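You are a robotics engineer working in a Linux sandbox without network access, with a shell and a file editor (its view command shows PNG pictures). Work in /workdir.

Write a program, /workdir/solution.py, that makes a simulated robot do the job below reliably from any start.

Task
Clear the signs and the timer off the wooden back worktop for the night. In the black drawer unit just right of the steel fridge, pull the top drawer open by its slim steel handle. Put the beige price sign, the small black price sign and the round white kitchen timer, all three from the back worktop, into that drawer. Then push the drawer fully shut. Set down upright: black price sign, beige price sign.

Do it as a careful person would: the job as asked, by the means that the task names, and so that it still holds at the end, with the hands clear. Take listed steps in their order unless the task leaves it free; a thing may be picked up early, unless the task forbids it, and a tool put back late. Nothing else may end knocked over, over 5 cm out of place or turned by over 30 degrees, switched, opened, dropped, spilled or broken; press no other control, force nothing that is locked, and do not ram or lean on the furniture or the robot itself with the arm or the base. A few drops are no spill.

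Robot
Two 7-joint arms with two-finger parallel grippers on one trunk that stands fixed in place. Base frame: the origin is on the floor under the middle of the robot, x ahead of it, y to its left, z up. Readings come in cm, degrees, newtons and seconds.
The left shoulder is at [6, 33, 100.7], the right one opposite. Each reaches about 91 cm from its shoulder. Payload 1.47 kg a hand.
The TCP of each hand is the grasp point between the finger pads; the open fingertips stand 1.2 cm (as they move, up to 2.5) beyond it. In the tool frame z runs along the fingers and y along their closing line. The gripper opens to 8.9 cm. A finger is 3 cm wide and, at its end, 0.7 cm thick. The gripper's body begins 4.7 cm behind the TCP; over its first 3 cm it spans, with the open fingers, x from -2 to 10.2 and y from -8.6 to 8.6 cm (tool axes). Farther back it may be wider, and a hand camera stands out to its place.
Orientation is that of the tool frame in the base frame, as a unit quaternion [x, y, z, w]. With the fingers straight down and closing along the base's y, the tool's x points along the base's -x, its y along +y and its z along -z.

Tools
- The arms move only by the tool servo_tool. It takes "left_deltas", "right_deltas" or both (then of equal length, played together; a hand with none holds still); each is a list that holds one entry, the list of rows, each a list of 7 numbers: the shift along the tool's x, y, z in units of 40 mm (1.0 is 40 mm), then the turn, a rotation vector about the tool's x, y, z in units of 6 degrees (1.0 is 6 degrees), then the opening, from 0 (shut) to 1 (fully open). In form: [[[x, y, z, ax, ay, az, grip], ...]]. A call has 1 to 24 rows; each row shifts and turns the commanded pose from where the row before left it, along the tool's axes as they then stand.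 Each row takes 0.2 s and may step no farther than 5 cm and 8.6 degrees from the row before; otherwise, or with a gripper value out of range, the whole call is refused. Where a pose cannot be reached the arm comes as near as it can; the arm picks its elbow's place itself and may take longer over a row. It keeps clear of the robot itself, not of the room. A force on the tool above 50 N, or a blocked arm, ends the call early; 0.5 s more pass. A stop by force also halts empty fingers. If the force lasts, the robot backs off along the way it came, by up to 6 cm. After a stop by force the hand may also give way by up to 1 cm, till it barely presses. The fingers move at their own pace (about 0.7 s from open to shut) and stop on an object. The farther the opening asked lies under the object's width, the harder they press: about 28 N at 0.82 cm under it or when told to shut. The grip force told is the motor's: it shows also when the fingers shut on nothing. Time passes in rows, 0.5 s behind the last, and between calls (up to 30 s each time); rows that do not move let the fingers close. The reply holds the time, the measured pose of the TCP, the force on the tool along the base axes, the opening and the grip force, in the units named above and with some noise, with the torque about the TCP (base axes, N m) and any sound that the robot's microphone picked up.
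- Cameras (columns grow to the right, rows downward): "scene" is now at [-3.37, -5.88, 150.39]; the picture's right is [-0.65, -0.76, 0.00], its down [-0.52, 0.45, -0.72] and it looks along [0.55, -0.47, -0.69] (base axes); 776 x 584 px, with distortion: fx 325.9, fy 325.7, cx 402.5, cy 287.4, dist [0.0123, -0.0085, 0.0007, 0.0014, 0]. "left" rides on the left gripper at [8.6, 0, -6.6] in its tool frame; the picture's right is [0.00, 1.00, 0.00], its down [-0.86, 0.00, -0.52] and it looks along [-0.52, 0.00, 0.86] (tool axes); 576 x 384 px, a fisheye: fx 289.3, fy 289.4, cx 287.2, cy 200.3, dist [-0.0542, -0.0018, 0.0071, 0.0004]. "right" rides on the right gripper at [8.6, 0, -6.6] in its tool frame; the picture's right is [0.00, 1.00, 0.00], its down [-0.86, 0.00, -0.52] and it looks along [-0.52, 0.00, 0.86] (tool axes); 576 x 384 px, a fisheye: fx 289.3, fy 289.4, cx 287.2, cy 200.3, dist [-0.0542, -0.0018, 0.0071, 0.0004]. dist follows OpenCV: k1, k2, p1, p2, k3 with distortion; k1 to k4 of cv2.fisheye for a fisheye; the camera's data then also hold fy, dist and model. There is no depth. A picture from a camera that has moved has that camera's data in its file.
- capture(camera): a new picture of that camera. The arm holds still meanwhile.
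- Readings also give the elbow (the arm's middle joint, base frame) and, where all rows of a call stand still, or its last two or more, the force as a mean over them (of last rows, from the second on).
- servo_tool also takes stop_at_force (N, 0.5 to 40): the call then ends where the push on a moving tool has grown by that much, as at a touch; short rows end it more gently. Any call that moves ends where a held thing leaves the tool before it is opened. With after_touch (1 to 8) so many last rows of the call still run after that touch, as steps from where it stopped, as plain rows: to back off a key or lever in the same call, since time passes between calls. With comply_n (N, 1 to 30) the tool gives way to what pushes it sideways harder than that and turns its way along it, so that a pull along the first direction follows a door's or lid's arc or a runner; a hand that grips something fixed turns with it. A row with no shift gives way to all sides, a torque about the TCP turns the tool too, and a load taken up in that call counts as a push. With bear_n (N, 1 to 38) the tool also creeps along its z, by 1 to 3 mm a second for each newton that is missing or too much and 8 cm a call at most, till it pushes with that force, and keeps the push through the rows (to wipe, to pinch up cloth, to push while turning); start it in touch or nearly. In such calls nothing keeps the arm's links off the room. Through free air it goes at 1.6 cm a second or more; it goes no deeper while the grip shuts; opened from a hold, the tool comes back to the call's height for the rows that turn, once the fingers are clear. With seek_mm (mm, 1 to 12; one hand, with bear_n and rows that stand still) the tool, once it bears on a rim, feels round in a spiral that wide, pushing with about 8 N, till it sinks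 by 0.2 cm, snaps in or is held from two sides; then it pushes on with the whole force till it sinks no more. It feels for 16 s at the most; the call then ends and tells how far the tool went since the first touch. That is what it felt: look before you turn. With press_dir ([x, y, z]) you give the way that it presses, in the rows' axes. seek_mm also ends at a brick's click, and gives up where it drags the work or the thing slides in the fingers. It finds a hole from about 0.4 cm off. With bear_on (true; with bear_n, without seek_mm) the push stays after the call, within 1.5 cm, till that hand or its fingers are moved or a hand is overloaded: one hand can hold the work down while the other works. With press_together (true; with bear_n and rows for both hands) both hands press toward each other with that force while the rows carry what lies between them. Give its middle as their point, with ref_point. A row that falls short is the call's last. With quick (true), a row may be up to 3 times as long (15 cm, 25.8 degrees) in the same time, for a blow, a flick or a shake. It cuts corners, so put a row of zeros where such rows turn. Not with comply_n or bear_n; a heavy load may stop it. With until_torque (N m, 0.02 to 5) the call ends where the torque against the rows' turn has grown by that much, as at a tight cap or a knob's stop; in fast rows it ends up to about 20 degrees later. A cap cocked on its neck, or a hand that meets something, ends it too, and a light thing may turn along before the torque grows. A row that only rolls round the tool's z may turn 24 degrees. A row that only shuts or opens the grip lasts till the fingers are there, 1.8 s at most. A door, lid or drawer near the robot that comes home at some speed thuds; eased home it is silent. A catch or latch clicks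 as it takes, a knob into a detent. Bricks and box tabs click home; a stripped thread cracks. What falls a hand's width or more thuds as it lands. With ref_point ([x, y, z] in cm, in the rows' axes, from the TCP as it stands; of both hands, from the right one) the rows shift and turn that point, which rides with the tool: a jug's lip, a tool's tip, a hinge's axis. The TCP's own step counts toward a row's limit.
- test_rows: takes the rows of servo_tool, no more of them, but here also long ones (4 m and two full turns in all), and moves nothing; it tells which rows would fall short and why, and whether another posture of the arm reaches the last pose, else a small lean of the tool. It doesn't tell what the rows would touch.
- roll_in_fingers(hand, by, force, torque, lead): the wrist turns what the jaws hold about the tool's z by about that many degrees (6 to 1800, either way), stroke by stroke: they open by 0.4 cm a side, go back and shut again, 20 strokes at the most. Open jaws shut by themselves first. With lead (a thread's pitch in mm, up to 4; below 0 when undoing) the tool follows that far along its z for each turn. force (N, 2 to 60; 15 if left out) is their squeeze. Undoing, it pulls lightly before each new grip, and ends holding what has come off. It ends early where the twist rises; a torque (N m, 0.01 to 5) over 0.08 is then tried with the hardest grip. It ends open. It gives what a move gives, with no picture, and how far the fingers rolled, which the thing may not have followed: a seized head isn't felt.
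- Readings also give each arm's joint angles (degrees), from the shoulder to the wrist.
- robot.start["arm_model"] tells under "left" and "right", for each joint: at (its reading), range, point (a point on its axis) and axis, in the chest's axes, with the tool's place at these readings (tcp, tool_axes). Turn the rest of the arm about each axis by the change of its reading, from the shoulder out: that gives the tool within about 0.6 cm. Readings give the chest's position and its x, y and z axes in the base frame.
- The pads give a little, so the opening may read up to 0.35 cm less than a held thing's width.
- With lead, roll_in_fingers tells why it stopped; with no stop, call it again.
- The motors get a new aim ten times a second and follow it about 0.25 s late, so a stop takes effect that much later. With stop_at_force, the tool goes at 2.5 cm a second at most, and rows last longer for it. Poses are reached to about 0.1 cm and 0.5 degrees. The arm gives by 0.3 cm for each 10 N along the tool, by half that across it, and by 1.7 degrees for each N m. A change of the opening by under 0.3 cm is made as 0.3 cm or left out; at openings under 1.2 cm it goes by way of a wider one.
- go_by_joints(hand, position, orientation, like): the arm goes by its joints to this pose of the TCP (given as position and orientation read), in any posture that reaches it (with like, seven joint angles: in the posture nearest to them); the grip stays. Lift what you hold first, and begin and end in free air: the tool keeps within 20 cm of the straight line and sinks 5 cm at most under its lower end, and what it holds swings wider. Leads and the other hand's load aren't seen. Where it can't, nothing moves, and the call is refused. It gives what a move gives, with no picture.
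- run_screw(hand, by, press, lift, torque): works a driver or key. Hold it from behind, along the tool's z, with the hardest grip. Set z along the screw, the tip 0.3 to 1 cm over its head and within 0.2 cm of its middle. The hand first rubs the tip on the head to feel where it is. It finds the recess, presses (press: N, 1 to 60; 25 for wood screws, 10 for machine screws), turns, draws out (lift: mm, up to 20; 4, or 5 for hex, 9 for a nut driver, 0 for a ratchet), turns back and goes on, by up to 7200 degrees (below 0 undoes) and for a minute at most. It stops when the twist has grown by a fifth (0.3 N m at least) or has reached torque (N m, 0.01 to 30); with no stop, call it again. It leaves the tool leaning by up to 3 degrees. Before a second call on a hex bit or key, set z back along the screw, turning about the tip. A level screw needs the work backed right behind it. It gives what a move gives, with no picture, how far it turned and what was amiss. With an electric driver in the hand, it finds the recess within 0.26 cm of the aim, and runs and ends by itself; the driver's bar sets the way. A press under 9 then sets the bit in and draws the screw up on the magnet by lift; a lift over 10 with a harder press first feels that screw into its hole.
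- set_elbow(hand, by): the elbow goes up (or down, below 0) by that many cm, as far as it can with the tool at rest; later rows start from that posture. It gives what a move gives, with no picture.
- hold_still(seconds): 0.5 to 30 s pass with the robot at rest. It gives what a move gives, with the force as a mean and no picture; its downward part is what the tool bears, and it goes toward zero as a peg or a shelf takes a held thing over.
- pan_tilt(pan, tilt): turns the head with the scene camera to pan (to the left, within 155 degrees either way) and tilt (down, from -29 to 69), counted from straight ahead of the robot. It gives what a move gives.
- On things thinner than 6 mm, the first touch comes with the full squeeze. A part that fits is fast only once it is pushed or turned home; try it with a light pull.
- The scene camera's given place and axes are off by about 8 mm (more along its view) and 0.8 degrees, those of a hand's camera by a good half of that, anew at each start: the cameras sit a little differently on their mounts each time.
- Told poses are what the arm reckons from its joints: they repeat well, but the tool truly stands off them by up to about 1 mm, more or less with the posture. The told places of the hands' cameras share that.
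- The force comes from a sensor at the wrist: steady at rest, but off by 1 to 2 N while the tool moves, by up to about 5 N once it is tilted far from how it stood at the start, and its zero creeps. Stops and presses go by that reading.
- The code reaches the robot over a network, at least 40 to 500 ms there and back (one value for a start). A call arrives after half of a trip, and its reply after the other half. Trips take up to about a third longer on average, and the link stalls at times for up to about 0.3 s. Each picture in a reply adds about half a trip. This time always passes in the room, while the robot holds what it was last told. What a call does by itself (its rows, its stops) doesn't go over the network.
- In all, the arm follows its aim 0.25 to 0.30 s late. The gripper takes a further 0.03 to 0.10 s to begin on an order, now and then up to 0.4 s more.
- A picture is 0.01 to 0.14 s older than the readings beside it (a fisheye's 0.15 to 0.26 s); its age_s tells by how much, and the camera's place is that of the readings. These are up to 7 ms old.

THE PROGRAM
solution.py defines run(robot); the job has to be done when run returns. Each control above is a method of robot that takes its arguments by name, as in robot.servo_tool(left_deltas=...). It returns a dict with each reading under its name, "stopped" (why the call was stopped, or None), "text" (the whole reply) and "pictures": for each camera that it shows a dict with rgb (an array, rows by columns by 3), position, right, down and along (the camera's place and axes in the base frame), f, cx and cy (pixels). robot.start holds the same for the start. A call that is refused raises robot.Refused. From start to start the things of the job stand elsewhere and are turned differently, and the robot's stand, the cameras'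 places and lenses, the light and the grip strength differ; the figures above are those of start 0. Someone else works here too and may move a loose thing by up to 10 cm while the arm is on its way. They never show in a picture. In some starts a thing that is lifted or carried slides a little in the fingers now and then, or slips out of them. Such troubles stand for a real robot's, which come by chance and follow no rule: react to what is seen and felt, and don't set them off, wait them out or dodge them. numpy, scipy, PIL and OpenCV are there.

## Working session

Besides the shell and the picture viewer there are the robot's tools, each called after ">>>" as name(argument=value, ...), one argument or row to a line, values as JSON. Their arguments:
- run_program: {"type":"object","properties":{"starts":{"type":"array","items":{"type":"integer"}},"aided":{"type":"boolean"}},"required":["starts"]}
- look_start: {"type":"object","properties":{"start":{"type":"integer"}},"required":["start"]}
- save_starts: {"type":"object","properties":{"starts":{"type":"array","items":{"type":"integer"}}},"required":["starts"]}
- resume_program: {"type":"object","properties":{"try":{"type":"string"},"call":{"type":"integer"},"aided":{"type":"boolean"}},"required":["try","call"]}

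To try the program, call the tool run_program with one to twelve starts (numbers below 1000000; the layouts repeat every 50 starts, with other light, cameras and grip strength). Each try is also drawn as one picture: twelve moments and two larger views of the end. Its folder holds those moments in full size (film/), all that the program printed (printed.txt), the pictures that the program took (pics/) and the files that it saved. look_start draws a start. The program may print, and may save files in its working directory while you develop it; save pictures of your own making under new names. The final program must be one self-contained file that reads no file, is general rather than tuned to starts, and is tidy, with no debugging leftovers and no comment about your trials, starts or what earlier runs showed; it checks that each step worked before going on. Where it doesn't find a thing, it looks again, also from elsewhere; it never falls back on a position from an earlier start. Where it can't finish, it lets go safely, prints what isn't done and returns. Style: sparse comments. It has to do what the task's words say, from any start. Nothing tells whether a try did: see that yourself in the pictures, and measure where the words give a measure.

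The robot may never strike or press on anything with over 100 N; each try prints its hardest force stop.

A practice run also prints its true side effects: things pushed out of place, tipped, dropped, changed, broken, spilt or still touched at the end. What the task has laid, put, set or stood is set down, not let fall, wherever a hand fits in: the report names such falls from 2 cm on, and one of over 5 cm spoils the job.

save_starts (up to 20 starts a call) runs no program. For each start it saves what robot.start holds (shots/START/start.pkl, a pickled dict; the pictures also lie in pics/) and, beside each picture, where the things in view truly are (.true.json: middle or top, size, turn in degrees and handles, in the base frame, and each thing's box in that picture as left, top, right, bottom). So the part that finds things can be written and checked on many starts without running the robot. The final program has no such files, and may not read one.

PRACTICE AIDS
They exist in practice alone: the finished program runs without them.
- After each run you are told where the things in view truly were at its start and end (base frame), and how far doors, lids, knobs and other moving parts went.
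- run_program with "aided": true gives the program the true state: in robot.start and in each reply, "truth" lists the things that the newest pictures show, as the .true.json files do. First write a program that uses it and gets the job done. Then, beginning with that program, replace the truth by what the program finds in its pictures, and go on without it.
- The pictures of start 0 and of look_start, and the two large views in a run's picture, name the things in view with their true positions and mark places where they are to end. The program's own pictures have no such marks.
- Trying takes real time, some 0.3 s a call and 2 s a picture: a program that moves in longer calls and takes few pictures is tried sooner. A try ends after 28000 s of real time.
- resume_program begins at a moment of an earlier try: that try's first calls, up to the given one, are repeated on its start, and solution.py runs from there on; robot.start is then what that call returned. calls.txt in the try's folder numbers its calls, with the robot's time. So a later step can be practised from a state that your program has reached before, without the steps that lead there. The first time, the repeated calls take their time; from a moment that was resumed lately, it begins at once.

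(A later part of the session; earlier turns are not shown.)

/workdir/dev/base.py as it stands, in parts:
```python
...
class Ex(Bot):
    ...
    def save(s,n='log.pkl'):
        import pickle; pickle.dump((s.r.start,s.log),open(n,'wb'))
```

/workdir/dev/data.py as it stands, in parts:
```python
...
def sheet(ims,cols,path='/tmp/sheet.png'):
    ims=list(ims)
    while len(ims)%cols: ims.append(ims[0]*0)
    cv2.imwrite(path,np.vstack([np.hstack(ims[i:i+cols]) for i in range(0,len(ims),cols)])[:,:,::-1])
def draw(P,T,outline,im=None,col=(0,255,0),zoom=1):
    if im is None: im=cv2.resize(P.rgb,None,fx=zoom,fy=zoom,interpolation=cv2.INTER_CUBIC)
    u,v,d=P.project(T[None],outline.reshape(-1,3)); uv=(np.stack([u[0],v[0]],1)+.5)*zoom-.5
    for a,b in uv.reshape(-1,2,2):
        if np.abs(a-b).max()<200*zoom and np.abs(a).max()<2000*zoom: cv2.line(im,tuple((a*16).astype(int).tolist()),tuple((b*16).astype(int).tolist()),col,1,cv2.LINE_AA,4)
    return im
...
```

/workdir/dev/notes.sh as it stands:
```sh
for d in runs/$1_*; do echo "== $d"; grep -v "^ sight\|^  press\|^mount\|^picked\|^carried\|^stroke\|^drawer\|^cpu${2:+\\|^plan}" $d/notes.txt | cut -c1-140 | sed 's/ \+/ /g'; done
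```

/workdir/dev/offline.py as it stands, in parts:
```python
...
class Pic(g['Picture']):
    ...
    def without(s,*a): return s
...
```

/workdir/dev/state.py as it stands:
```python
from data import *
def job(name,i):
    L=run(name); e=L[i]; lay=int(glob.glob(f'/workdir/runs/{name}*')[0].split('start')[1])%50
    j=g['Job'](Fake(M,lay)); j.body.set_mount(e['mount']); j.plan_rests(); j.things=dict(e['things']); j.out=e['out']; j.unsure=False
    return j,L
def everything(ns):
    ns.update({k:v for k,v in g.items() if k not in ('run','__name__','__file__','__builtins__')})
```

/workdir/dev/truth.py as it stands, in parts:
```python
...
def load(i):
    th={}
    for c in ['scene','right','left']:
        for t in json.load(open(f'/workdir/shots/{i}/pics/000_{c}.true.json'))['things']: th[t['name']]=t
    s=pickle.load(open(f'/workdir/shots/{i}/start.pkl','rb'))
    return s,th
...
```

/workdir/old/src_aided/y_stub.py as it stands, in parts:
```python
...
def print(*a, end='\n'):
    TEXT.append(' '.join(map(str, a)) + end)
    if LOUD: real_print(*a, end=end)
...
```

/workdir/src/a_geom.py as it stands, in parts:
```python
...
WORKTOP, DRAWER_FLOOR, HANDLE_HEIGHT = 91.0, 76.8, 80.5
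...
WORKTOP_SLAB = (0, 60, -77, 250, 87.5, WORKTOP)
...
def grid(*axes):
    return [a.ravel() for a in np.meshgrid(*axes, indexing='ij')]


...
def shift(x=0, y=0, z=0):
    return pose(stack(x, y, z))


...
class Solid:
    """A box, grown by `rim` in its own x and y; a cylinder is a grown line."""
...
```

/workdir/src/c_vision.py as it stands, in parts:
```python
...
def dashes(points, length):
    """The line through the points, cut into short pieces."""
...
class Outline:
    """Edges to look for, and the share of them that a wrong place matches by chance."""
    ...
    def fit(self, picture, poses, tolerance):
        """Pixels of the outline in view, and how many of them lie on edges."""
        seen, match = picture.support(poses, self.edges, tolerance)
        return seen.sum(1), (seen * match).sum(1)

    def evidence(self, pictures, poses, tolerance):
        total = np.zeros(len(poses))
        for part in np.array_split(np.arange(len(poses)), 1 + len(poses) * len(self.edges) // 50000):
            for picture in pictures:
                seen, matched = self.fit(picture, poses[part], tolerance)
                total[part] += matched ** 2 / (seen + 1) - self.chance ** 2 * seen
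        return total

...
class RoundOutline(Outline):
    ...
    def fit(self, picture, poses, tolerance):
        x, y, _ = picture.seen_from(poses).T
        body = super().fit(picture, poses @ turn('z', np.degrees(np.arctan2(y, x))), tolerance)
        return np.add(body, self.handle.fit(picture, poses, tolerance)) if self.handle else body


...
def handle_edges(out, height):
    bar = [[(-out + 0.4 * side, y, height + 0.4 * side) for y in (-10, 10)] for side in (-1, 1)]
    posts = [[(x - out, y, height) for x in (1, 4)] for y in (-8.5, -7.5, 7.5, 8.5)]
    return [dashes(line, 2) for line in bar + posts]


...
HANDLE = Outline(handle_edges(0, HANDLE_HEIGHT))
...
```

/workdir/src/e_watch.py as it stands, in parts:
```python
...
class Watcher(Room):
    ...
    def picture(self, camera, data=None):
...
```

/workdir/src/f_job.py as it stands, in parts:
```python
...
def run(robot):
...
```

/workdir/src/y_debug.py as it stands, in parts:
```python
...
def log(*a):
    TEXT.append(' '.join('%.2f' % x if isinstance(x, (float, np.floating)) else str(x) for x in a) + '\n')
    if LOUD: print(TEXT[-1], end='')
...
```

>>> run_program(
  starts=[100,101,102,103,104,105,106,107,108,109,110,111],
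  aided=true,
)

```text
start 100: the program ran to its end; ended at 438 s after 181 calls; force stops 0; side effects: none; picture: runs/032_start100/film.png
truly, at the start (base frame, cm): top right back counter drawer middle [69.0, -42.1, 78.8], slid to 3.0 (shut 0.0, open 47.5); kitchen timer middle [36.6, -52.9, 92.7], turned -51.0 degrees; price sign middle [61.5, -35.6, 93.9], turned -143.0 degrees; beige price sign middle [67.7, -46.7, 95.0], turned 109.0 degrees; dial middle [36.6, -52.9, 95.8], turned to 0.0 degrees (shut 0.0, open 355.0); oven door middle [17.0, -67.9, 122.9], turned to 0.0 degrees (shut 0.0, open 88.0); oven power switch middle [9.5, -77.6, 97.5], turned to 9.0 degrees (shut -9.0, open 9.0)
truly, at the end (base frame, cm): top right back counter drawer middle [71.1, -44.2, 78.8], slid to 0.0 (shut 0.0, open 47.5)
truly, parts that move: top right back counter drawer slides from 0 (shut) to 475 (open) mm: 30 at the start, -0 to 277.9 on the way, 0 at the end; dial turns from 0 (shut) to 355 (open) degrees: 0 at the start, 0 to 0 on the way, 0 at the end; oven door turns from 0 (shut) to 88 (open) degrees: 0 at the start, 0 to 0 on the way, 0 at the end; oven power switch turns from -9 (shut) to 9 (open) degrees: 9 at the start, 9 to 9 on the way, 9 at the end; right espresso machine steam knob turns from 0 (shut) to 90 (open) degrees: 0 at the start, 0 to 0 on the way, 0 at the end; right espresso machine brew knob turns from 0 (shut) to 60 (open) degrees: 0 at the start, 0 to 0 on the way, 0 at the end; second right back counter drawer slides from 0 (shut) to 475 (open) mm: 0 at the start, 0 to 0 on the way, 0 at the end; third right back counter drawer slides from 0 (shut) to 475 (open) mm: 0 at the start, 0 to 0 on the way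, 0 at the end
Done.

start 101: the program ran to its end; ended at 503 s after 222 calls; force stops 1, the hardest at 56 N; side effects: none; picture: runs/032_start101/film.png
truly, at the start (base frame, cm): top right back counter drawer middle [68.5, 4.0, 78.8], slid to 3.0 (shut 0.0, open 47.5); kitchen timer middle [64.1, -29.8, 92.7], turned 97.0 degrees; price sign middle [71.6, 14.7, 93.9], turned 103.0 degrees; beige price sign middle [53.2, -25.2, 95.0], turned 63.0 degrees; mug middle [62.0, 21.1, 95.7], turned -70.0 degrees; oven door middle [50.1, -51.0, 122.9], turned to 0.0 degrees (shut 0.0, open 88.0); milk jug middle [60.0, 33.1, 96.0], turned -90.0 degrees; dial middle [64.1, -29.8, 95.8], turned to 0.0 degrees (shut 0.0, open 355.0)
truly, at the end (base frame, cm): top right back counter drawer middle [71.5, 4.0, 78.8], slid to 0.0 (shut 0.0, open 47.5); kitchen timer middle [62.1, -1.6, 78.5], turned 67.0 degrees; price sign middle [66.1, -10.3, 79.6], turned 0.0 degrees; beige price sign middle [66.9, 14.3, 80.8], turned -150.0 degrees; oven stop key middle [50.2, -39.3, 153.0], slid to -0.0 (shut 0.0, open 0.2); oven time dial middle [49.1, -39.3, 147.5], turned to 0.0 degrees (shut 0.0, open 180.0); oven start key middle [50.2, -62.7, 153.0], slid to -0.0 (shut 0.0, open 0.2); right espresso machine steam knob middle [55.6, 50.5, 129.2], turned to 0.0 degrees (shut 0.0, open 90.0); espresso cup middle [73.2, 57.0, 140.5], turned -155.0 degrees; oven door middle [50.1, -51.0, 122.9], turned to 0.0 degrees (shut 0.0, open 88.0); espresso cup middle [72.0, 67.0, 140.5], turned -164.0 degrees
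truly, parts that move: top right back counter drawer slides from 0 (shut) to 475 (open) mm: 30 at the start, -0 to 289.2 on the way, 0 at the end; oven door turns from 0 (shut) to 88 (open) degrees: 0 at the start, 0 to 0 on the way, 0 at the end; dial turns from 0 (shut) to 355 (open) degrees: 0 at the start, 0 to 0.1 on the way, 0.1 at the end; coffee grinder speed dial turns from 0 (shut) to 120 (open) degrees: 0 at the start, 0 to 0 on the way, 0 at the end; right espresso machine steam knob turns from 0 (shut) to 90 (open) degrees: 0 at the start, 0 to 0 on the way, 0 at the end; right espresso machine brew knob turns from 0 (shut) to 60 (open) degrees: 0 at the start, 0 to 0 on the way, 0 at the end; second right back counter drawer slides from 0 (shut) to 475 (open) mm: 0 at the start, 0 to 0 on the way, 0 at the end; third right back counter drawer slides from 0 (shut) to 475 (open) mm: 0 at the start, 0 to 0 on the way, 0 at the end
Done.

start 102: the program ran to its end; ended at 462 s after 199 calls; force stops 0; side effects: none; picture: runs/032_start102/film.png
truly, at the start (base frame, cm): top right back counter drawer middle [83.5, 9.0, 78.8], slid to 3.0 (shut 0.0, open 47.5); kitchen timer middle [77.9, -24.2, 92.7], turned 117.0 degrees; price sign middle [79.5, -0.4, 93.9], turned -110.0 degrees; beige price sign middle [90.0, -12.1, 95.0], turned -103.0 degrees; oven door middle [65.1, -46.0, 122.9], turned to 0.0 degrees (shut 0.0, open 88.0); milk jug middle [75.0, 24.7, 96.0], turned -90.0 degrees
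truly, at the end (base frame, cm): top right back counter drawer middle [86.5, 9.0, 78.8], slid to 0.0 (shut 0.0, open 47.5); kitchen timer middle [81.5, -3.2, 78.5], turned 114.0 degrees; top right back counter drawer inside top [93.1, 9.0, 76.8], turned -90.0 degrees; price sign middle [82.3, 13.2, 79.6], turned -121.0 degrees; beige price sign middle [80.5, 22.5, 80.8], turned 179.0 degrees; oven stop key middle [65.2, -34.3, 153.0], slid to -0.0 (shut 0.0, open 0.2); oven time dial middle [64.1, -34.3, 147.5], turned to 0.0 degrees (shut 0.0, open 180.0); oven start key middle [65.2, -57.7, 153.0], slid to -0.0 (shut 0.0, open 0.2); right espresso machine steam knob middle [70.6, 55.5, 129.2], turned to 0.0 degrees (shut 0.0, open 90.0)
truly, parts that move: top right back counter drawer slides from 0 (shut) to 475 (open) mm: 30 at the start, -0 to 287.3 on the way, 0 at the end; oven door turns from 0 (shut) to 88 (open) degrees: 0 at the start, 0 to 0 on the way, 0 at the end; dial turns from 0 (shut) to 355 (open) degrees: 0 at the start, 0 to 0.1 on the way, 0.1 at the end; coffee grinder speed dial turns from 0 (shut) to 120 (open) degrees: 0 at the start, 0 to 0 on the way, 0 at the end; right espresso machine steam knob turns from 0 (shut) to 90 (open) degrees: 0 at the start, 0 to 0 on the way, 0 at the end; right espresso machine brew knob turns from 0 (shut) to 60 (open) degrees: 0 at the start, 0 to 0 on the way, 0 at the end; oven power switch turns from -9 (shut) to 9 (open) degrees: 9 at the start, 9 to 9 on the way, 9 at the end; second right back counter drawer slides from 0 (shut) to 475 (open) mm: 0 at the start, 0 to 0 on the way, 0 at the end
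Done.

start 103: the program ran to its end; ended at 418 s after 189 calls; force stops 0; side effects: none; picture: runs/032_start103/film.png
truly, at the start (base frame, cm): top right back counter drawer middle [78.6, 14.0, 78.8], slid to 3.0 (shut 0.0, open 47.5); kitchen timer middle [81.9, -7.9, 92.7], turned -150.0 degrees; price sign middle [73.3, -3.9, 93.9], turned 81.0 degrees; beige price sign middle [63.2, -4.3, 95.0], turned 145.0 degrees; oven door middle [60.1, -41.0, 122.9], turned to 0.0 degrees (shut 0.0, open 88.0)
truly, at the end (base frame, cm): top right back counter drawer middle [81.6, 14.0, 78.8], slid to -0.0 (shut 0.0, open 47.5); kitchen timer middle [79.4, 23.6, 78.5], turned -81.0 degrees; price sign middle [74.9, 12.0, 79.6], turned 75.0 degrees; beige price sign middle [73.2, 2.7, 80.8], turned 150.0 degrees; oven stop key middle [60.2, -29.3, 153.0], slid to -0.0 (shut 0.0, open 0.2); oven time dial middle [59.1, -29.3, 147.5], turned to 0.0 degrees (shut 0.0, open 180.0); oven start key middle [60.2, -52.7, 153.0], slid to -0.0 (shut 0.0, open 0.2); oven door middle [60.1, -41.0, 122.9], turned to 0.0 degrees (shut 0.0, open 88.0); right espresso machine steam knob middle [65.6, 60.5, 129.2], turned to 0.0 degrees (shut 0.0, open 90.0)
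truly, parts that move: top right back counter drawer slides from 0 (shut) to 475 (open) mm: 30 at the start, -0 to 287.5 on the way, -0 at the end; oven door turns from 0 (shut) to 88 (open) degrees: 0 at the start, 0 to 0 on the way, 0 at the end; right espresso machine steam knob turns from 0 (shut) to 90 (open) degrees: 0 at the start, 0 to 0 on the way, 0 at the end; dial turns from 0 (shut) to 355 (open) degrees: 0 at the start, 0 to 0.1 on the way, 0 at the end; coffee grinder speed dial turns from 0 (shut) to 120 (open) degrees: 0 at the start, 0 to 0 on the way, 0 at the end; oven power switch turns from -9 (shut) to 9 (open) degrees: 9 at the start, 9 to 9 on the way, 9 at the end; second right back counter drawer slides from 0 (shut) to 475 (open) mm: 0 at the start, 0 to 0 on the way, 0 at the end; third right back counter drawer slides from 0 (shut) to 475 (open) mm: 0 at the start, 0 to 0 on the way, 0 at the end
Done.

start 104: the program ran to its end; ended at 442 s after 196 calls; force stops 0; side effects: none; picture: runs/032_start104/film.png
truly, at the start (base frame, cm): top right back counter drawer middle [73.6, 14.0, 78.8], slid to 3.0 (shut 0.0, open 47.5); kitchen timer middle [62.9, -19.0, 92.7], turned 125.0 degrees; price sign middle [72.9, 3.1, 93.9], turned -32.0 degrees; beige price sign middle [57.9, -4.1, 95.0], turned -100.0 degrees; dial middle [62.9, -19.0, 95.8], turned to 0.0 degrees (shut 0.0, open 355.0); oven door middle [55.1, -41.0, 122.9], turned to 0.0 degrees (shut 0.0, open 88.0); milk jug middle [65.0, 29.8, 96.0], turned -90.0 degrees; mug middle [67.0, 17.8, 95.7], turned -70.0 degrees
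truly, at the end (base frame, cm): top right back counter drawer middle [76.6, 14.0, 78.8], slid to 0.0 (shut 0.0, open 47.5); kitchen timer middle [75.6, 26.6, 78.5], turned -114.0 degrees; price sign middle [68.8, 22.2, 79.6], turned -60.0 degrees; beige price sign middle [67.6, 3.7, 80.8], turned -105.0 degrees; oven stop key middle [55.2, -29.3, 153.0], slid to -0.0 (shut 0.0, open 0.2); oven time dial middle [54.1, -29.3, 147.5], turned to 0.0 degrees (shut 0.0, open 180.0); oven start key middle [55.2, -52.7, 153.0], slid to -0.0 (shut 0.0, open 0.2); right espresso machine steam knob middle [60.6, 60.5, 129.2], turned to 0.0 degrees (shut 0.0, open 90.0); oven door middle [55.1, -41.0, 122.9], turned to 0.0 degrees (shut 0.0, open 88.0)
truly, parts that move: top right back counter drawer slides from 0 (shut) to 475 (open) mm: 30 at the start, -0 to 287.8 on the way, 0 at the end; dial turns from 0 (shut) to 355 (open) degrees: 0 at the start, 0 to 0 on the way, 0 at the end; oven door turns from 0 (shut) to 88 (open) degrees: 0 at the start, 0 to 0 on the way, 0 at the end; coffee grinder speed dial turns from 0 (shut) to 120 (open) degrees: 0 at the start, 0 to 0 on the way, 0 at the end; right espresso machine steam knob turns from 0 (shut) to 90 (open) degrees: 0 at the start, 0 to 0 on the way, 0 at the end; right espresso machine brew knob turns from 0 (shut) to 60 (open) degrees: 0 at the start, 0 to 0 on the way, 0 at the end; oven power switch turns from -9 (shut) to 9 (open) degrees: 9 at the start, 9 to 9 on the way, 9 at the end; second right back counter drawer slides from 0 (shut) to 475 (open) mm: 0 at the start, 0 to 0 on the way, 0 at the end
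Done.

start 105: the program ran to its end; ended at 495 s after 197 calls; force stops 0; side effects: none; picture: runs/032_start105/film.png
truly, at the start (base frame, cm): top right back counter drawer middle [78.6, 19.0, 78.8], slid to 3.0 (shut 0.0, open 47.5); kitchen timer middle [78.1, 12.1, 92.7], turned 174.0 degrees; price sign middle [64.8, 5.3, 93.9], turned -106.0 degrees; beige price sign middle [73.4, -4.3, 95.0], turned 77.0 degrees; oven door middle [60.1, -36.0, 122.9], turned to 0.0 degrees (shut 0.0, open 88.0)
truly, at the end (base frame, cm): top right back counter drawer middle [81.6, 19.0, 78.8], slid to 0.0 (shut 0.0, open 47.5); kitchen timer middle [72.4, 31.5, 78.5], turned -69.0 degrees; price sign middle [75.3, 23.1, 79.6], turned -135.0 degrees; beige price sign middle [72.5, 9.5, 80.8], turned 75.0 degrees; oven stop key middle [60.2, -24.3, 153.0], slid to -0.0 (shut 0.0, open 0.2); oven time dial middle [59.1, -24.3, 147.5], turned to 0.0 degrees (shut 0.0, open 180.0); oven start key middle [60.2, -47.7, 153.0], slid to -0.0 (shut 0.0, open 0.2); oven door middle [60.1, -36.0, 122.9], turned to 0.0 degrees (shut 0.0, open 88.0); right espresso machine steam knob middle [65.6, 65.5, 129.2], turned to 0.0 degrees (shut 0.0, open 90.0)
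truly, parts that move: top right back counter drawer slides from 0 (shut) to 475 (open) mm: 30 at the start, -0 to 285.5 on the way, 0 at the end; oven door turns from 0 (shut) to 88 (open) degrees: 0 at the start, 0 to 0 on the way, 0 at the end; right espresso machine steam knob turns from 0 (shut) to 90 (open) degrees: 0 at the start, 0 to 0 on the way, 0 at the end; dial turns from 0 (shut) to 355 (open) degrees: 0 at the start, 0 to 0.1 on the way, 0.1 at the end; coffee grinder speed dial turns from 0 (shut) to 120 (open) degrees: 0 at the start, 0 to 0 on the way, 0 at the end; oven power switch turns from -9 (shut) to 9 (open) degrees: 9 at the start, 9 to 9 on the way, 9 at the end; second right back counter drawer slides from 0 (shut) to 475 (open) mm: 0 at the start, 0 to 0 on the way, 0 at the end; third right back counter drawer slides from 0 (shut) to 475 (open) mm: 0 at the start, 0 to 0 on the way, 0 at the end
Done.

start 106: the program ran to its end; ended at 467 s after 200 calls; force stops 0; side effects: none; picture: runs/032_start106/film.png
truly, at the start (base frame, cm): top right back counter drawer middle [83.6, 19.0, 78.8], slid to 3.0 (shut 0.0, open 47.5); kitchen timer middle [65.0, 2.9, 92.7], turned -12.0 degrees; price sign middle [82.1, 3.7, 93.9], turned -5.0 degrees; beige price sign middle [80.2, -5.7, 95.0], turned 71.0 degrees; dial middle [65.0, 2.9, 95.8], turned to 0.0 degrees (shut 0.0, open 355.0); oven door middle [65.1, -36.0, 122.9], turned to 0.0 degrees (shut 0.0, open 88.0)
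truly, at the end (base frame, cm): top right back counter drawer middle [86.6, 19.0, 78.8], slid to -0.0 (shut 0.0, open 47.5); kitchen timer middle [79.3, 9.0, 78.5], turned -42.0 degrees; price sign middle [86.9, 13.2, 79.6], turned -85.0 degrees; beige price sign middle [77.6, 29.6, 80.8], turned 75.0 degrees; oven stop key middle [65.2, -24.3, 153.0], slid to -0.0 (shut 0.0, open 0.2); oven time dial middle [64.1, -24.3, 147.5], turned to 0.0 degrees (shut 0.0, open 180.0); oven start key middle [65.2, -47.7, 153.0], slid to -0.0 (shut 0.0, open 0.2); oven door middle [65.1, -36.0, 122.9], turned to 0.0 degrees (shut 0.0, open 88.0)
truly, parts that move: top right back counter drawer slides from 0 (shut) to 475 (open) mm: 30 at the start, -0 to 289.3 on the way, -0 at the end; dial turns from 0 (shut) to 355 (open) degrees: 0 at the start, 0 to 0 on the way, 0 at the end; oven door turns from 0 (shut) to 88 (open) degrees: 0 at the start, 0 to 0 on the way, 0 at the end; right espresso machine steam knob turns from 0 (shut) to 90 (open) degrees: 0 at the start, 0 to 0 on the way, 0 at the end; coffee grinder speed dial turns from 0 (shut) to 120 (open) degrees: 0 at the start, 0 to 0 on the way, 0 at the end; right espresso machine brew knob turns from 0 (shut) to 60 (open) degrees: 0 at the start, 0 to 0 on the way, 0 at the end; oven power switch turns from -9 (shut) to 9 (open) degrees: 9 at the start, 9 to 9 on the way, 9 at the end; second right back counter drawer slides from 0 (shut) to 475 (open) mm: 0 at the start, 0 to 0 on the way, 0 at the end
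Done.

start 107: the program ran to its end; ended at 512 s after 216 calls; force stops 0; side effects: none; picture: runs/032_start107/film.png
truly, at the start (base frame, cm): top right back counter drawer middle [73.5, -1.0, 78.8], slid to 3.0 (shut 0.0, open 47.5); kitchen timer middle [74.7, -35.5, 92.7], turned 1.0 degrees; price sign middle [83.2, -11.7, 93.9], turned -51.0 degrees; beige price sign middle [57.2, -24.0, 95.0], turned -165.0 degrees; right espresso machine steam knob middle [60.6, 45.5, 129.2], turned to 0.0 degrees (shut 0.0, open 90.0); right espresso machine brew knob middle [60.6, 64.0, 128.6], turned to 0.0 degrees (shut 0.0, open 60.0); oven door middle [55.1, -56.0, 122.9], turned to 0.0 degrees (shut 0.0, open 88.0); milk jug middle [65.0, 20.7, 96.0], turned -90.0 degrees
truly, at the end (base frame, cm): top right back counter drawer middle [76.5, -1.0, 78.8], slid to -0.0 (shut 0.0, open 47.5); oven stop key middle [55.2, -44.3, 153.0], slid to -0.0 (shut 0.0, open 0.2); oven time dial middle [54.1, -44.3, 147.5], turned to 0.0 degrees (shut 0.0, open 180.0); oven start key middle [55.2, -67.7, 153.0], slid to -0.0 (shut 0.0, open 0.2); right espresso machine steam knob middle [60.6, 45.5, 129.2], turned to 0.0 degrees (shut 0.0, open 90.0); oven door middle [55.1, -56.0, 122.9], turned to 0.0 degrees (shut 0.0, open 88.0); right espresso machine brew knob middle [60.6, 64.0, 128.6], turned to 0.0 degrees (shut 0.0, open 60.0)
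truly, parts that move: top right back counter drawer slides from 0 (shut) to 475 (open) mm: 30 at the start, -0 to 287.5 on the way, -0 at the end; right espresso machine steam knob turns from 0 (shut) to 90 (open) degrees: 0 at the start, 0 to 0 on the way, 0 at the end; right espresso machine brew knob turns from 0 (shut) to 60 (open) degrees: 0 at the start, 0 to 0 on the way, 0 at the end; oven door turns from 0 (shut) to 88 (open) degrees: 0 at the start, 0 to 0 on the way, 0 at the end; dial turns from 0 (shut) to 355 (open) degrees: 0 at the start, 0 to 0.2 on the way, 0.2 at the end; coffee grinder speed dial turns from 0 (shut) to 120 (open) degrees: 0 at the start, 0 to 0 on the way, 0 at the end; second right back counter drawer slides from 0 (shut) to 475 (open) mm: 0 at the start, 0 to 0 on the way, 0 at the end; third right back counter drawer slides from 0 (shut) to 475 (open) mm: 0 at the start, 0 to 0 on the way, 0 at the end
Done.

start 108: the program ran to its end; ended at 666 s after 262 calls; force stops 0; side effects: none; picture: runs/032_start108/film.png
truly, at the start (base frame, cm): top right back counter drawer middle [73.5, 9.0, 78.8], slid to 3.0 (shut 0.0, open 47.5); kitchen timer middle [88.9, -13.8, 92.7], turned -67.0 degrees; price sign middle [65.0, -13.7, 93.9], turned 109.0 degrees; beige price sign middle [82.0, 1.2, 95.0], turned 49.0 degrees; oven door middle [55.1, -46.0, 122.9], turned to 0.0 degrees (shut 0.0, open 88.0); mug middle [72.5, 23.0, 95.7], turned -70.0 degrees
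truly, at the end (base frame, cm): top right back counter drawer middle [76.5, 9.0, 78.8], slid to 0.0 (shut 0.0, open 47.5); kitchen timer middle [70.7, 6.9, 78.5], turned -25.0 degrees; price sign middle [67.3, -3.0, 79.6], turned 19.0 degrees; beige price sign middle [69.4, 18.2, 80.8], turned -41.0 degrees; oven stop key middle [55.2, -34.3, 153.0], slid to -0.0 (shut 0.0, open 0.2); oven time dial middle [54.1, -34.3, 147.5], turned to 0.0 degrees (shut 0.0, open 180.0); oven start key middle [55.2, -57.7, 153.0], slid to -0.0 (shut 0.0, open 0.2); right espresso machine steam knob middle [60.6, 55.5, 129.2], turned to 0.0 degrees (shut 0.0, open 90.0); oven door middle [55.1, -46.0, 122.9], turned to 0.0 degrees (shut 0.0, open 88.0)
truly, parts that move: top right back counter drawer slides from 0 (shut) to 475 (open) mm: 30 at the start, -0 to 286.9 on the way, 0 at the end; oven door turns from 0 (shut) to 88 (open) degrees: 0 at the start, 0 to 0 on the way, 0 at the end; right espresso machine steam knob turns from 0 (shut) to 90 (open) degrees: 0 at the start, 0 to 0 on the way, 0 at the end; coffee grinder speed dial turns from 0 (shut) to 120 (open) degrees: 0 at the start, 0 to 0 on the way, 0 at the end; dial turns from 0 (shut) to 355 (open) degrees: 0 at the start, 0 to 0.1 on the way, 0.1 at the end; second right back counter drawer slides from 0 (shut) to 475 (open) mm: 0 at the start, 0 to 0 on the way, 0 at the end; third right back counter drawer slides from 0 (shut) to 475 (open) mm: 0 at the start, 0 to 0 on the way, 0 at the end; oven power switch turns from -9 (shut) to 9 (open) degrees: 9 at the start, 9 to 9 on the way, 9 at the end
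Done.

start 109: the program ran to its end; ended at 420 s after 187 calls; force stops 0; side effects: none; picture: runs/032_start109/film.png
truly, at the start (base frame, cm): top right back counter drawer middle [69.0, -49.2, 78.8], slid to 3.0 (shut 0.0, open 47.5); kitchen timer middle [57.1, -57.0, 92.7], turned -76.0 degrees; price sign middle [89.2, -38.9, 93.9], turned -139.0 degrees; beige price sign middle [71.3, -47.9, 95.0], turned -61.0 degrees; oven door middle [17.0, -75.0, 122.9], turned to 0.0 degrees (shut 0.0, open 88.0); dial middle [57.1, -57.0, 95.8], turned to 0.0 degrees (shut 0.0, open 355.0)
truly, at the end (base frame, cm): top right back counter drawer middle [71.1, -51.3, 78.8], slid to 0.0 (shut 0.0, open 47.5)
truly, parts that move: top right back counter drawer slides from 0 (shut) to 475 (open) mm: 30 at the start, -0 to 274.8 on the way, 0 at the end; oven door turns from 0 (shut) to 88 (open) degrees: 0 at the start, 0 to 0 on the way, 0 at the end; dial turns from 0 (shut) to 355 (open) degrees: 0 at the start, 0 to 0.1 on the way, 0.1 at the end; right espresso machine steam knob turns from 0 (shut) to 90 (open) degrees: 0 at the start, 0 to 0 on the way, 0 at the end; right espresso machine brew knob turns from 0 (shut) to 60 (open) degrees: 0 at the start, 0 to 0 on the way, 0 at the end; second right back counter drawer slides from 0 (shut) to 475 (open) mm: 0 at the start, 0 to 0 on the way, 0 at the end; third right back counter drawer slides from 0 (shut) to 475 (open) mm: 0 at the start, 0 to 0 on the way, 0 at the end
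Done.

start 110: the program ran to its end; ended at 434 s after 186 calls; force stops 0; side effects: none; picture: runs/032_start110/film.png
truly, at the start (base frame, cm): top right back counter drawer middle [78.6, 14.0, 78.8], slid to 3.0 (shut 0.0, open 47.5); kitchen timer middle [75.5, -8.7, 92.7], turned -89.0 degrees; price sign middle [85.6, -0.1, 93.9], turned -149.0 degrees; beige price sign middle [61.4, -0.1, 95.0], turned -132.0 degrees; oven door middle [60.1, -41.0, 122.9], turned to 0.0 degrees (shut 0.0, open 88.0); mug middle [72.0, 19.4, 95.7], turned -70.0 degrees; milk jug middle [70.0, 31.5, 96.0], turned -90.0 degrees
truly, at the end (base frame, cm): top right back counter drawer middle [81.6, 14.0, 78.8], slid to 0.0 (shut 0.0, open 47.5); kitchen timer middle [80.0, 3.7, 78.5], turned -90.0 degrees; price sign middle [78.4, 17.5, 79.6], turned -150.0 degrees; beige price sign middle [73.3, 24.8, 80.8], turned -135.0 degrees; oven stop key middle [60.2, -29.3, 153.0], slid to -0.0 (shut 0.0, open 0.2); oven time dial middle [59.1, -29.3, 147.5], turned to 0.0 degrees (shut 0.0, open 180.0); oven start key middle [60.2, -52.7, 153.0], slid to -0.0 (shut 0.0, open 0.2); oven door middle [60.1, -41.0, 122.9], turned to 0.0 degrees (shut 0.0, open 88.0); right espresso machine steam knob middle [65.6, 60.5, 129.2], turned to 0.0 degrees (shut 0.0, open 90.0)
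truly, parts that move: top right back counter drawer slides from 0 (shut) to 475 (open) mm: 30 at the start, -0 to 288.1 on the way, 0 at the end; oven door turns from 0 (shut) to 88 (open) degrees: 0 at the start, 0 to 0 on the way, 0 at the end; dial turns from 0 (shut) to 355 (open) degrees: 0 at the start, 0 to 0.1 on the way, 0.1 at the end; right espresso machine steam knob turns from 0 (shut) to 90 (open) degrees: 0 at the start, 0 to 0 on the way, 0 at the end; coffee grinder speed dial turns from 0 (shut) to 120 (open) degrees: 0 at the start, 0 to 0 on the way, 0 at the end; oven power switch turns from -9 (shut) to 9 (open) degrees: 9 at the start, 9 to 9 on the way, 9 at the end; second right back counter drawer slides from 0 (shut) to 475 (open) mm: 0 at the start, 0 to 0 on the way, 0 at the end; third right back counter drawer slides from 0 (shut) to 475 (open) mm: 0 at the start, 0 to 0 on the way, 0 at the end
Done.

start 111: the program ran to its end; ended at 439 s after 181 calls; force stops 0; side effects: none; picture: runs/032_start111/film.png
truly, at the start (base frame, cm): top right back counter drawer middle [78.5, 14.0, 78.8], slid to 3.0 (shut 0.0, open 47.5); kitchen timer middle [66.1, -15.1, 92.7], turned 137.0 degrees; price sign middle [74.3, 19.1, 93.9], turned 175.0 degrees; beige price sign middle [82.4, -1.4, 95.0], turned 116.0 degrees; dial middle [66.1, -15.1, 95.8], turned to 0.0 degrees (shut 0.0, open 355.0); oven door middle [60.1, -41.0, 122.9], turned to 0.0 degrees (shut 0.0, open 88.0)
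truly, at the end (base frame, cm): top right back counter drawer middle [81.5, 14.0, 78.8], slid to -0.0 (shut 0.0, open 47.5); price sign middle [71.2, 27.9, 79.6], turned -150.0 degrees; beige price sign middle [78.1, 20.4, 80.8], turned -120.0 degrees; oven stop key middle [60.2, -29.3, 153.0], slid to -0.0 (shut 0.0, open 0.2); oven time dial middle [59.1, -29.3, 147.5], turned to 0.0 degrees (shut 0.0, open 180.0); oven start key middle [60.2, -52.7, 153.0], slid to -0.0 (shut 0.0, open 0.2); oven door middle [60.1, -41.0, 122.9], turned to 0.0 degrees (shut 0.0, open 88.0); right espresso machine steam knob middle [65.6, 60.5, 129.2], turned to 0.0 degrees (shut 0.0, open 90.0)
truly, parts that move: top right back counter drawer slides from 0 (shut) to 475 (open) mm: 30 at the start, -0 to 288 on the way, -0 at the end; dial turns from 0 (shut) to 355 (open) degrees: 0 at the start, 0 to 0.5 on the way, 0.3 at the end; oven door turns from 0 (shut) to 88 (open) degrees: 0 at the start, 0 to 0 on the way, 0 at the end; right espresso machine steam knob turns from 0 (shut) to 90 (open) degrees: 0 at the start, 0 to 0 on the way, 0 at the end; coffee grinder speed dial turns from 0 (shut) to 120 (open) degrees: 0 at the start, 0 to 0 on the way, 0 at the end; oven power switch turns from -9 (shut) to 9 (open) degrees: 9 at the start, 9 to 9 on the way, 9 at the end; second right back counter drawer slides from 0 (shut) to 475 (open) mm: 0 at the start, 0 to 0 on the way, 0 at the end; third right back counter drawer slides from 0 (shut) to 475 (open) mm: 0 at the start, 0 to 0 on the way, 0 at the end
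Done.
```

```bash
cd /workdir; dev/notes.sh 032 x
```

```text
== runs/032_start100
STOP right 303.80 [-12.2 -11.9 87.6] ['stop_at_force'] stopped in row 5 (right hand): the held thing left the tool; the commanded pose is n
== runs/032_start101
SWING left 97.50 [ 88. -36. 0. 144. -10. 72. -88.] [ 72. 5. 4. 134. -45. 59. 21.] [ 75. -6. 4. 136. -35. 64. -9.] stopped (lef
STOP left 101.70 [-19. -5.9 86.6] ['stop_at_force'] stopped in row 1 (left hand): the force on the tool changed by as much as was asked; 
STOP left 103.80 [-22.5 -7.5 91.1] [] stopped in row 3 (left hand): the held thing left the tool; the commanded pose is now the measured o
== runs/032_start102
== runs/032_start103
STOP right 304.90 [-7.3 10.6 97.5] [] stopped in row 19 (right hand): the held thing left the tool; the commanded pose is now the measured o
LOST timer [-6.8 11.2 76.8 58.8] 
== runs/032_start104
== runs/032_start105
== runs/032_start106
STOP left 242.30 [-7.9 -5.6 98.2] [] stopped in row 10 (left hand): the held thing left the tool; the commanded pose is now the measured one
LOST black sign [ -9.2 -5.3 76.8 -101.5] 
TIP black sign True right 2.28 [ -7.5 -6.1 76.8 -85.9] 
== runs/032_start107
STOP right 248.50 [-12.7 8.9 97.5] [] stopped in row 16 (right hand): the held thing left the tool; the commanded pose is now the measure
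LOST black sign [-11.8 9.5 76.8 123.5] 
TIP black sign True left 1.37 [-17.1 13.9 76.8 179.9] 
== runs/032_start108
STOP right 172.00 [-13.1 11.1 91.2] ['stop_at_force'] stopped in row 4 (right hand): the held thing left the tool; the commanded pose is n
LOST beige sign [ -9.4 7.5 76.8 -30.1] 
TIP beige sign True right 0.22 [-14.8 4.9 76.8 -39.7] 
STOP left 315.20 [-15.7 -13.7 87.2] ['stop_at_force'] stopped in row 5 (left hand): the held thing left the tool; the commanded pose is now
LOST black sign [-15.3 -15. 76.8 15.1] 
SHOVE 5 [2.6 5. ] black sign right 1.21 [-13.3 -12.4 76.8 18.8] back
TIP black sign True right 0.40 [-11.9 -15.2 76.8 20. ] 
STOP left 548.60 [-11.3 -2.5 94.2] ['stop_at_force'] stopped in row 2 (left hand): the held thing left the tool; the commanded pose is now
LOST timer [-11.3 -2.5 76.8 45.1] 
== runs/032_start109
== runs/032_start110
== runs/032_start111
```

```bash
cd /workdir; sed -n 1,24p runs/032_start101/notes.txt | cut -c1-330 | sed 's/ \+/ /g'; sed -n 22,50p runs/032_start101/calls.txt | tr '\n' ';'; ls runs/032_start101/film
```

```text
mount [ 0. 0. -0.]
mount [-46.8 -4.2 -0.1]
mount [-46.9 -3.4 -0.2]
drawer 3.30 pic 9 t 59.20
 sight mug [3, 4, 5, 6, 7, 8, 9] [ 14.6 19.3 91. -77.9] [826]
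 sight jug [3, 4, 5, 6, 7, 8, 9] [ 13.3 31.1 91. -99. ] [396]
 sight timer [3, 4, 5, 6, 7, 8, 9] [ 17.4 -33.7 91. -0. ] [510]
 sight beige sign [3, 4, 5, 6, 7, 8, 9] [ 8.1 -29.8 91. 61.2] [470]
 sight black sign [3, 4, 5, 6, 7, 8, 9] [ 26. 11.2 91. 102.5] [301]
stroke left 28.84 1.15
drawer 15.30 pic 10 t 91.20
SWING left 97.50 [ 88. -36. 0. 144. -10. 72. -88.] [ 72. 5. 4. 134. -45. 59. 21.] [ 75. -6. 4. 136. -35. 64. -9.] stopped (left hand): the force on the tool passed its limit at 56 N (the readings are from after the stop); the commanded pose is now the measured one
STOP left 101.70 [-19. -5.9 86.6] ['stop_at_force'] stopped in row 1 (left hand): the force on the tool changed by as much as was asked; the commanded pose now li
STOP left 103.80 [-22.5 -7.5 91.1] [] stopped in row 3 (left hand): the held thing left the tool; the commanded pose is now the measured one
drawer 23.80 pic 11 t 108.90
stroke left 28.60 1.12
drawer 29.20 pic 12 t 136.70
plan timer right 2.61 8.90 pitch 50.00 [0. 0.] 4.19 [-13.7 -7.5 76.8 -15. ] cpu 5
 sight beige sign [13] [ 8.1 -29.7 91. 62.2] [221, 91, 56, 48, 48]
 sight beige sign [13, 14] [ 8. -29.6 91. 63.3] [363, 105, 45, 40, 37]
plan beige sign left 1.02 4.60 pitch 73.00 [0. 0.] 1.99 [ -9.7 12.5 76.8 -150. ] cpu 2
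picked beige sign 0.28 t 191.20
 press -0.20 [-13.5 9.1 82.4] 0.28
 press 2.80 [-13.5 9.1 81.7] 0.28
22 46.9 s go_by_joints;23 49.7 s go_by_joints;24 49.9 s capture;25 52.9 s go_by_joints;26 53.1 s capture;27 56.5 s go_by_joints;28 57.9 s go_by_joints;29 59.2 s go_by_joints;30 59.3 s capture;31 69.0 s servo_tool;32 71.4 s go_by_joints;33 72.3 s servo_tool;34 75.8 s servo_tool;35 77.3 s servo_tool;36 82.6 s servo_tool;37 84.1 s servo_tool;38 85.4 s servo_tool;39 87.6 s go_by_joints;40 89.9 s go_by_joints;41 91.2 s servo_tool;42 91.4 s capture;43 95.0 s servo_tool;44 97.5 s go_by_joints;45 99.5 s go_by_joints;46 100.5 s servo_tool;47 101.7 s servo_tool;48 102.7 s servo_tool;49 103.8 s servo_tool;50 107.6 s go_by_joints;00_0s.png
01_26s.png
02_50s.png
03_76s.png
04_100s.png
05_135s.png
06_173s.png
07_224s.png
08_281s.png
09_335s.png
10_420s.png
11_503s.png
```

```bash
cd /workdir; python3 - <<'E'
import sys; sys.path[:0]=['/workdir/dev']
from state import *
everything(globals())
L=run('032_start101'); P=picture(L[10])
outs=np.arange(-1,44,0.1); ev=HANDLE.evidence([P.without([Solid(WORKTOP_SLAB)])],shift(-outs),0.15)
print([(round(o,1),round(e)) for o,e in zip(outs[::5],ev[::5]) if e>40]); print(ev.max(),outs[ev.argmax()], ev[(outs>27)&(outs<31)].max())
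print([ (t['name'],t) for t in L[10]['truth'] if 'drawer' in t['name']][:1])
a=draw(P,shift(-15.3),HANDLE.edges,col=(255,0,0)); draw(P,shift(-28.8),HANDLE.edges,a)
sheet([P.rgb,a],2)
E
```

```text
[(np.float64(15.0), 86), (np.float64(15.5), 171), (np.float64(16.0), 46), (np.float64(28.5), 51), (np.float64(29.0), 98), (np.float64(29.5), 41), (np.float64(30.0), 47), (np.float64(33.5), 182)]
197.82144165039062 15.299999999999997 182.06222534179688
[('top right back counter drawer', {'name': 'top right back counter drawer', 'centre': [42.7, 4.0, 78.8], 'handles': [[18.2, 4.0, 80.5]], 'moves': 'slides', 'axis': [-1.0, 0.0, 0.0], 'now': 28.81, 'shut_open': [0.0, 47.5]})]
```

View /tmp/sheet.png

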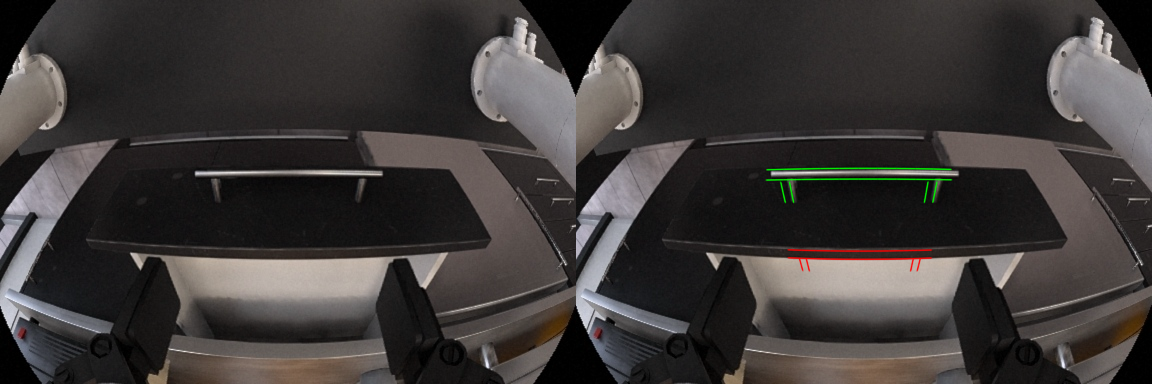

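```bash
cd /workdir; cat > dev/drawers.py <<'E'
import sys,re,os; sys.path[:0]=['/workdir/dev']
from state import *
everything(globals())
items=[]
for f in sorted(glob.glob('/workdir/runs/03[0-2]_*/log.pkl')+glob.glob('/workdir/runs/029_*/log.pkl')):
    L=pickle.load(open(f,'rb'))
    for m in re.finditer(r'^drawer (\S+) pic (\d+)',open(f.replace('log.pkl','notes.txt')).read(),re.M):
        i=int(m[2]); e=L[i]
        if i<10: continue
        t=[t['now'] for t in e['truth'] if t['name']=='top right back counter drawer']
        if t: items.append((f.split('/')[3],i,float(m[1]),t[0],e))
pickle.dump(items,open('/tmp/drawers.pkl','wb'))
print(len(items),[(a,b,c,d) for a,b,c,d,e in items if abs(c-d)>0.9])
E
python3 dev/drawers.py; python3 - <<'E'
import sys; sys.path[:0]=['/workdir/dev']
from state import *
everything(globals())
items=pickle.load(open('/tmp/drawers.pkl','rb'))
xs,zs=np.arange(3,7,0.2),np.arange(85.6,88.3,0.2); tot=np.zeros((len(xs),len(zs))); ys=np.arange(22.6,25,0.2); ty=np.zeros(len(ys))
for n,i,m,t,e in items:
    if t<15: continue
    P=picture(e).without([Solid(WORKTOP_SLAB)]); del e['P']
    O=Outline([dashes([(0,-22,0),(0,22,0)],2)]); x,z=grid(xs,zs)
    s,mm=O.fit(P,shift(x-t,0,z),0.05); tot+=(mm/(s+30)).reshape(tot.shape)
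    for sg in (-1,1):
        O=Outline([dashes([(4,0,72),(4,0,87)],2)]); s,mm=O.fit(P,shift(-t,sg*ys),0.05); ty+=mm/(s+30)
np.set_printoptions(precision=0); print(zs*10); [print('%.1f'%x,r) for x,r in zip(xs,tot)]; print(ys*10,ty)
E
```

```text
110 [('030_start73', 10, 27.9, 26.35), ('031_start75', 56, 22.7, 21.62), ('031_start76', 54, 5.7, 4.73), ('032_start101', 10, 15.3, 28.81)]
[856. 858. 860. 862. 864. 866. 868. 870. 872. 874. 876. 878. 880. 882.]
3.0 [ 2.  3.  2.  2.  1.  2.  1.  1.  1.  2.  6. 14. 21. 26.]
3.2 [ 2.  2.  2.  2.  1.  1.  1.  1.  1.  5. 15. 23. 28. 29.]
3.4 [ 2.  2.  2.  1.  1.  1.  1.  1.  5. 15. 25. 30. 32. 27.]
3.6 [ 2.  1.  1.  1.  1.  1.  1.  6. 17. 27. 32. 35. 28. 20.]
3.8 [ 1.  1.  1.  1.  1.  2.  7. 18. 29. 34. 36. 29. 20. 15.]
4.0 [ 1.  1.  1.  1.  3.  9. 20. 31. 36. 37. 30. 20. 12. 10.]
4.2 [ 1.  1.  2.  5. 12. 23. 32. 37. 36. 29. 18.  9.  7. 12.]
4.4 [ 2.  3.  8. 15. 24. 33. 36. 35. 28. 16.  7.  5. 10. 16.]
4.6 [ 6. 11. 17. 24. 33. 36. 33. 26. 14.  6.  3.  9. 17. 19.]
4.8 [13. 18. 24. 32. 34. 30. 24. 14.  5.  3.  8. 17. 21. 18.]
5.0 [20. 25. 30. 31. 27. 22. 13.  5.  3.  7. 17. 23. 20. 16.]
5.2 [23. 27. 28. 26. 21. 13.  5.  2.  7. 18. 25. 23. 18. 13.]
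5.4 [25. 26. 24. 20. 13.  6.  3.  7. 18. 26. 26. 19. 12.  6.]
5.6 [25. 23. 19. 13.  7.  4.  8. 18. 28. 28. 19. 10.  5.  2.]
5.8 [22. 18. 14.  8.  5.  9. 19. 29. 29. 19.  9.  3.  1.  1.]
6.0 [17. 14.  9.  7. 11. 21. 30. 28. 18.  7.  2.  1.  1.  0.]
6.2 [15. 11.  9. 13. 21. 28. 26. 17.  7.  2.  1.  1.  0.  0.]
6.4 [13. 12. 16. 21. 26. 25. 16.  7.  2.  1.  1.  0.  0.  0.]
6.6 [15. 16. 20. 23. 23. 16.  7.  2.  1.  1.  1.  0.  0.  0.]
6.8 [17. 18. 20. 21. 16.  8.  3.  1.  1.  1.  0.  0.  1.  1.]
[226. 228. 230. 232. 234. 236. 238. 240. 242. 244. 246. 248.] [ 1.  1.  2.  4.  7. 12. 19. 28. 34. 36. 33. 27.]
```

```bash
cd /workdir; cat > /tmp/t.py <<'E'
import sys; sys.path[:0]=['/workdir/dev']
from state import *
everything(globals())
items=pickle.load(open('/tmp/drawers.pkl','rb'))
outs=np.arange(-1,44,0.1)
front=[dashes([(4,-24.3,72),(4,-24.3,87.2),(4,24.3,87.2),(4,24.3,72)],2),dashes([(5.8,-24,87.1),(5.8,24,87.1)],2)]
NEW=Outline(handle_edges(0,HANDLE_HEIGHT)+front)
res=[]
for n,i,m,t,e in items:
    P=picture(e).without([Solid(WORKTOP_SLAB)]); del e['P']; r=[t]
    h=HANDLE.evidence([P],shift(-outs),0.15); a=NEW.evidence([P],shift(-outs),0.15); f=Outline(front).evidence([P],shift(-outs),0.15)
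    for ev in (h,a,h+f):
        near=np.abs(outs-t)<2
        r+=[ev[near].max(),ev[~near].max(),outs[near][ev[near].argmax()]-t]
    res.append(r)
res=np.array(res); np.save('/tmp/res.npy',res)
for nm,sel in (('shut',res[:,0]<1),('little',(res[:,0]>1)&(res[:,0]<15)),('open',res[:,0]>15)):
    R=res[sel]; print(nm,len(R))
    for k in (1,4,7): print('   ev',np.percentile(R[:,k],[0,10,50]),'rival',np.percentile(R[:,k+1],[50,90,100]),'ratio',np.sort(R[:,k]/R[:,k+1])[:5].round(2)*100,'err mm',10*np.percentile(R[:,k+2],[0,10,50,90,100]))
E
python3 /tmp/t.py
```

```text
shut 31
   ev [169.3 233.4 296.5] rival [113.1 149.  210.3] ratio [130. 133. 169. 182. 183.] err mm [-2. -1.  1.  3.  4.]
   ev [227.8 253.8 349.5] rival [212.1 319.3 360.8] ratio [ 90.  90. 104. 105. 107.] err mm [-2. -1.  1.  3.  4.]
   ev [232.4 277.  349.1] rival [304.4 380.9 396.4] ratio [77. 82. 89. 90. 93.] err mm [-2. -1.  1.  3.  4.]
little 31
   ev [186.3 238.9 282.5] rival [ 88.3 130.5 193.9] ratio [120. 134. 217. 227. 233.] err mm [-5.8 -3.5  0.9  4.5  9.7]
   ev [424.3 619.6 826.1] rival [ 81.2 138.  183.2] ratio [410. 503. 518. 561. 666.] err mm [-6.  -4.5 -1.6  2.   8.7]
   ev [424.9 619.1 825.7] rival [129.6 181.2 214.3] ratio [289. 417. 424. 448. 451.] err mm [-6.  -4.5 -1.6  2.   8.7]
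open 48
   ev [182.1 233.6 295.5] rival [113.2 197.5 226.3] ratio [ 92. 103. 117. 122. 131.] err mm [-4.2 -1.4  2.1  5.2 15.5]
   ev [604.9 703.9 858.3] rival [ 59.4 173.3 324.3] ratio [-51571. -11335.  -5694.  -4489.  -2946.] err mm [-3.  -1.1  0.6  3.   4.9]
   ev [626.9 704.9 864.2] rival [133.2 224.  435.2] ratio [203. 235. 273. 289. 339.] err mm [-3.  -1.2  0.4  3.   4.9]
```

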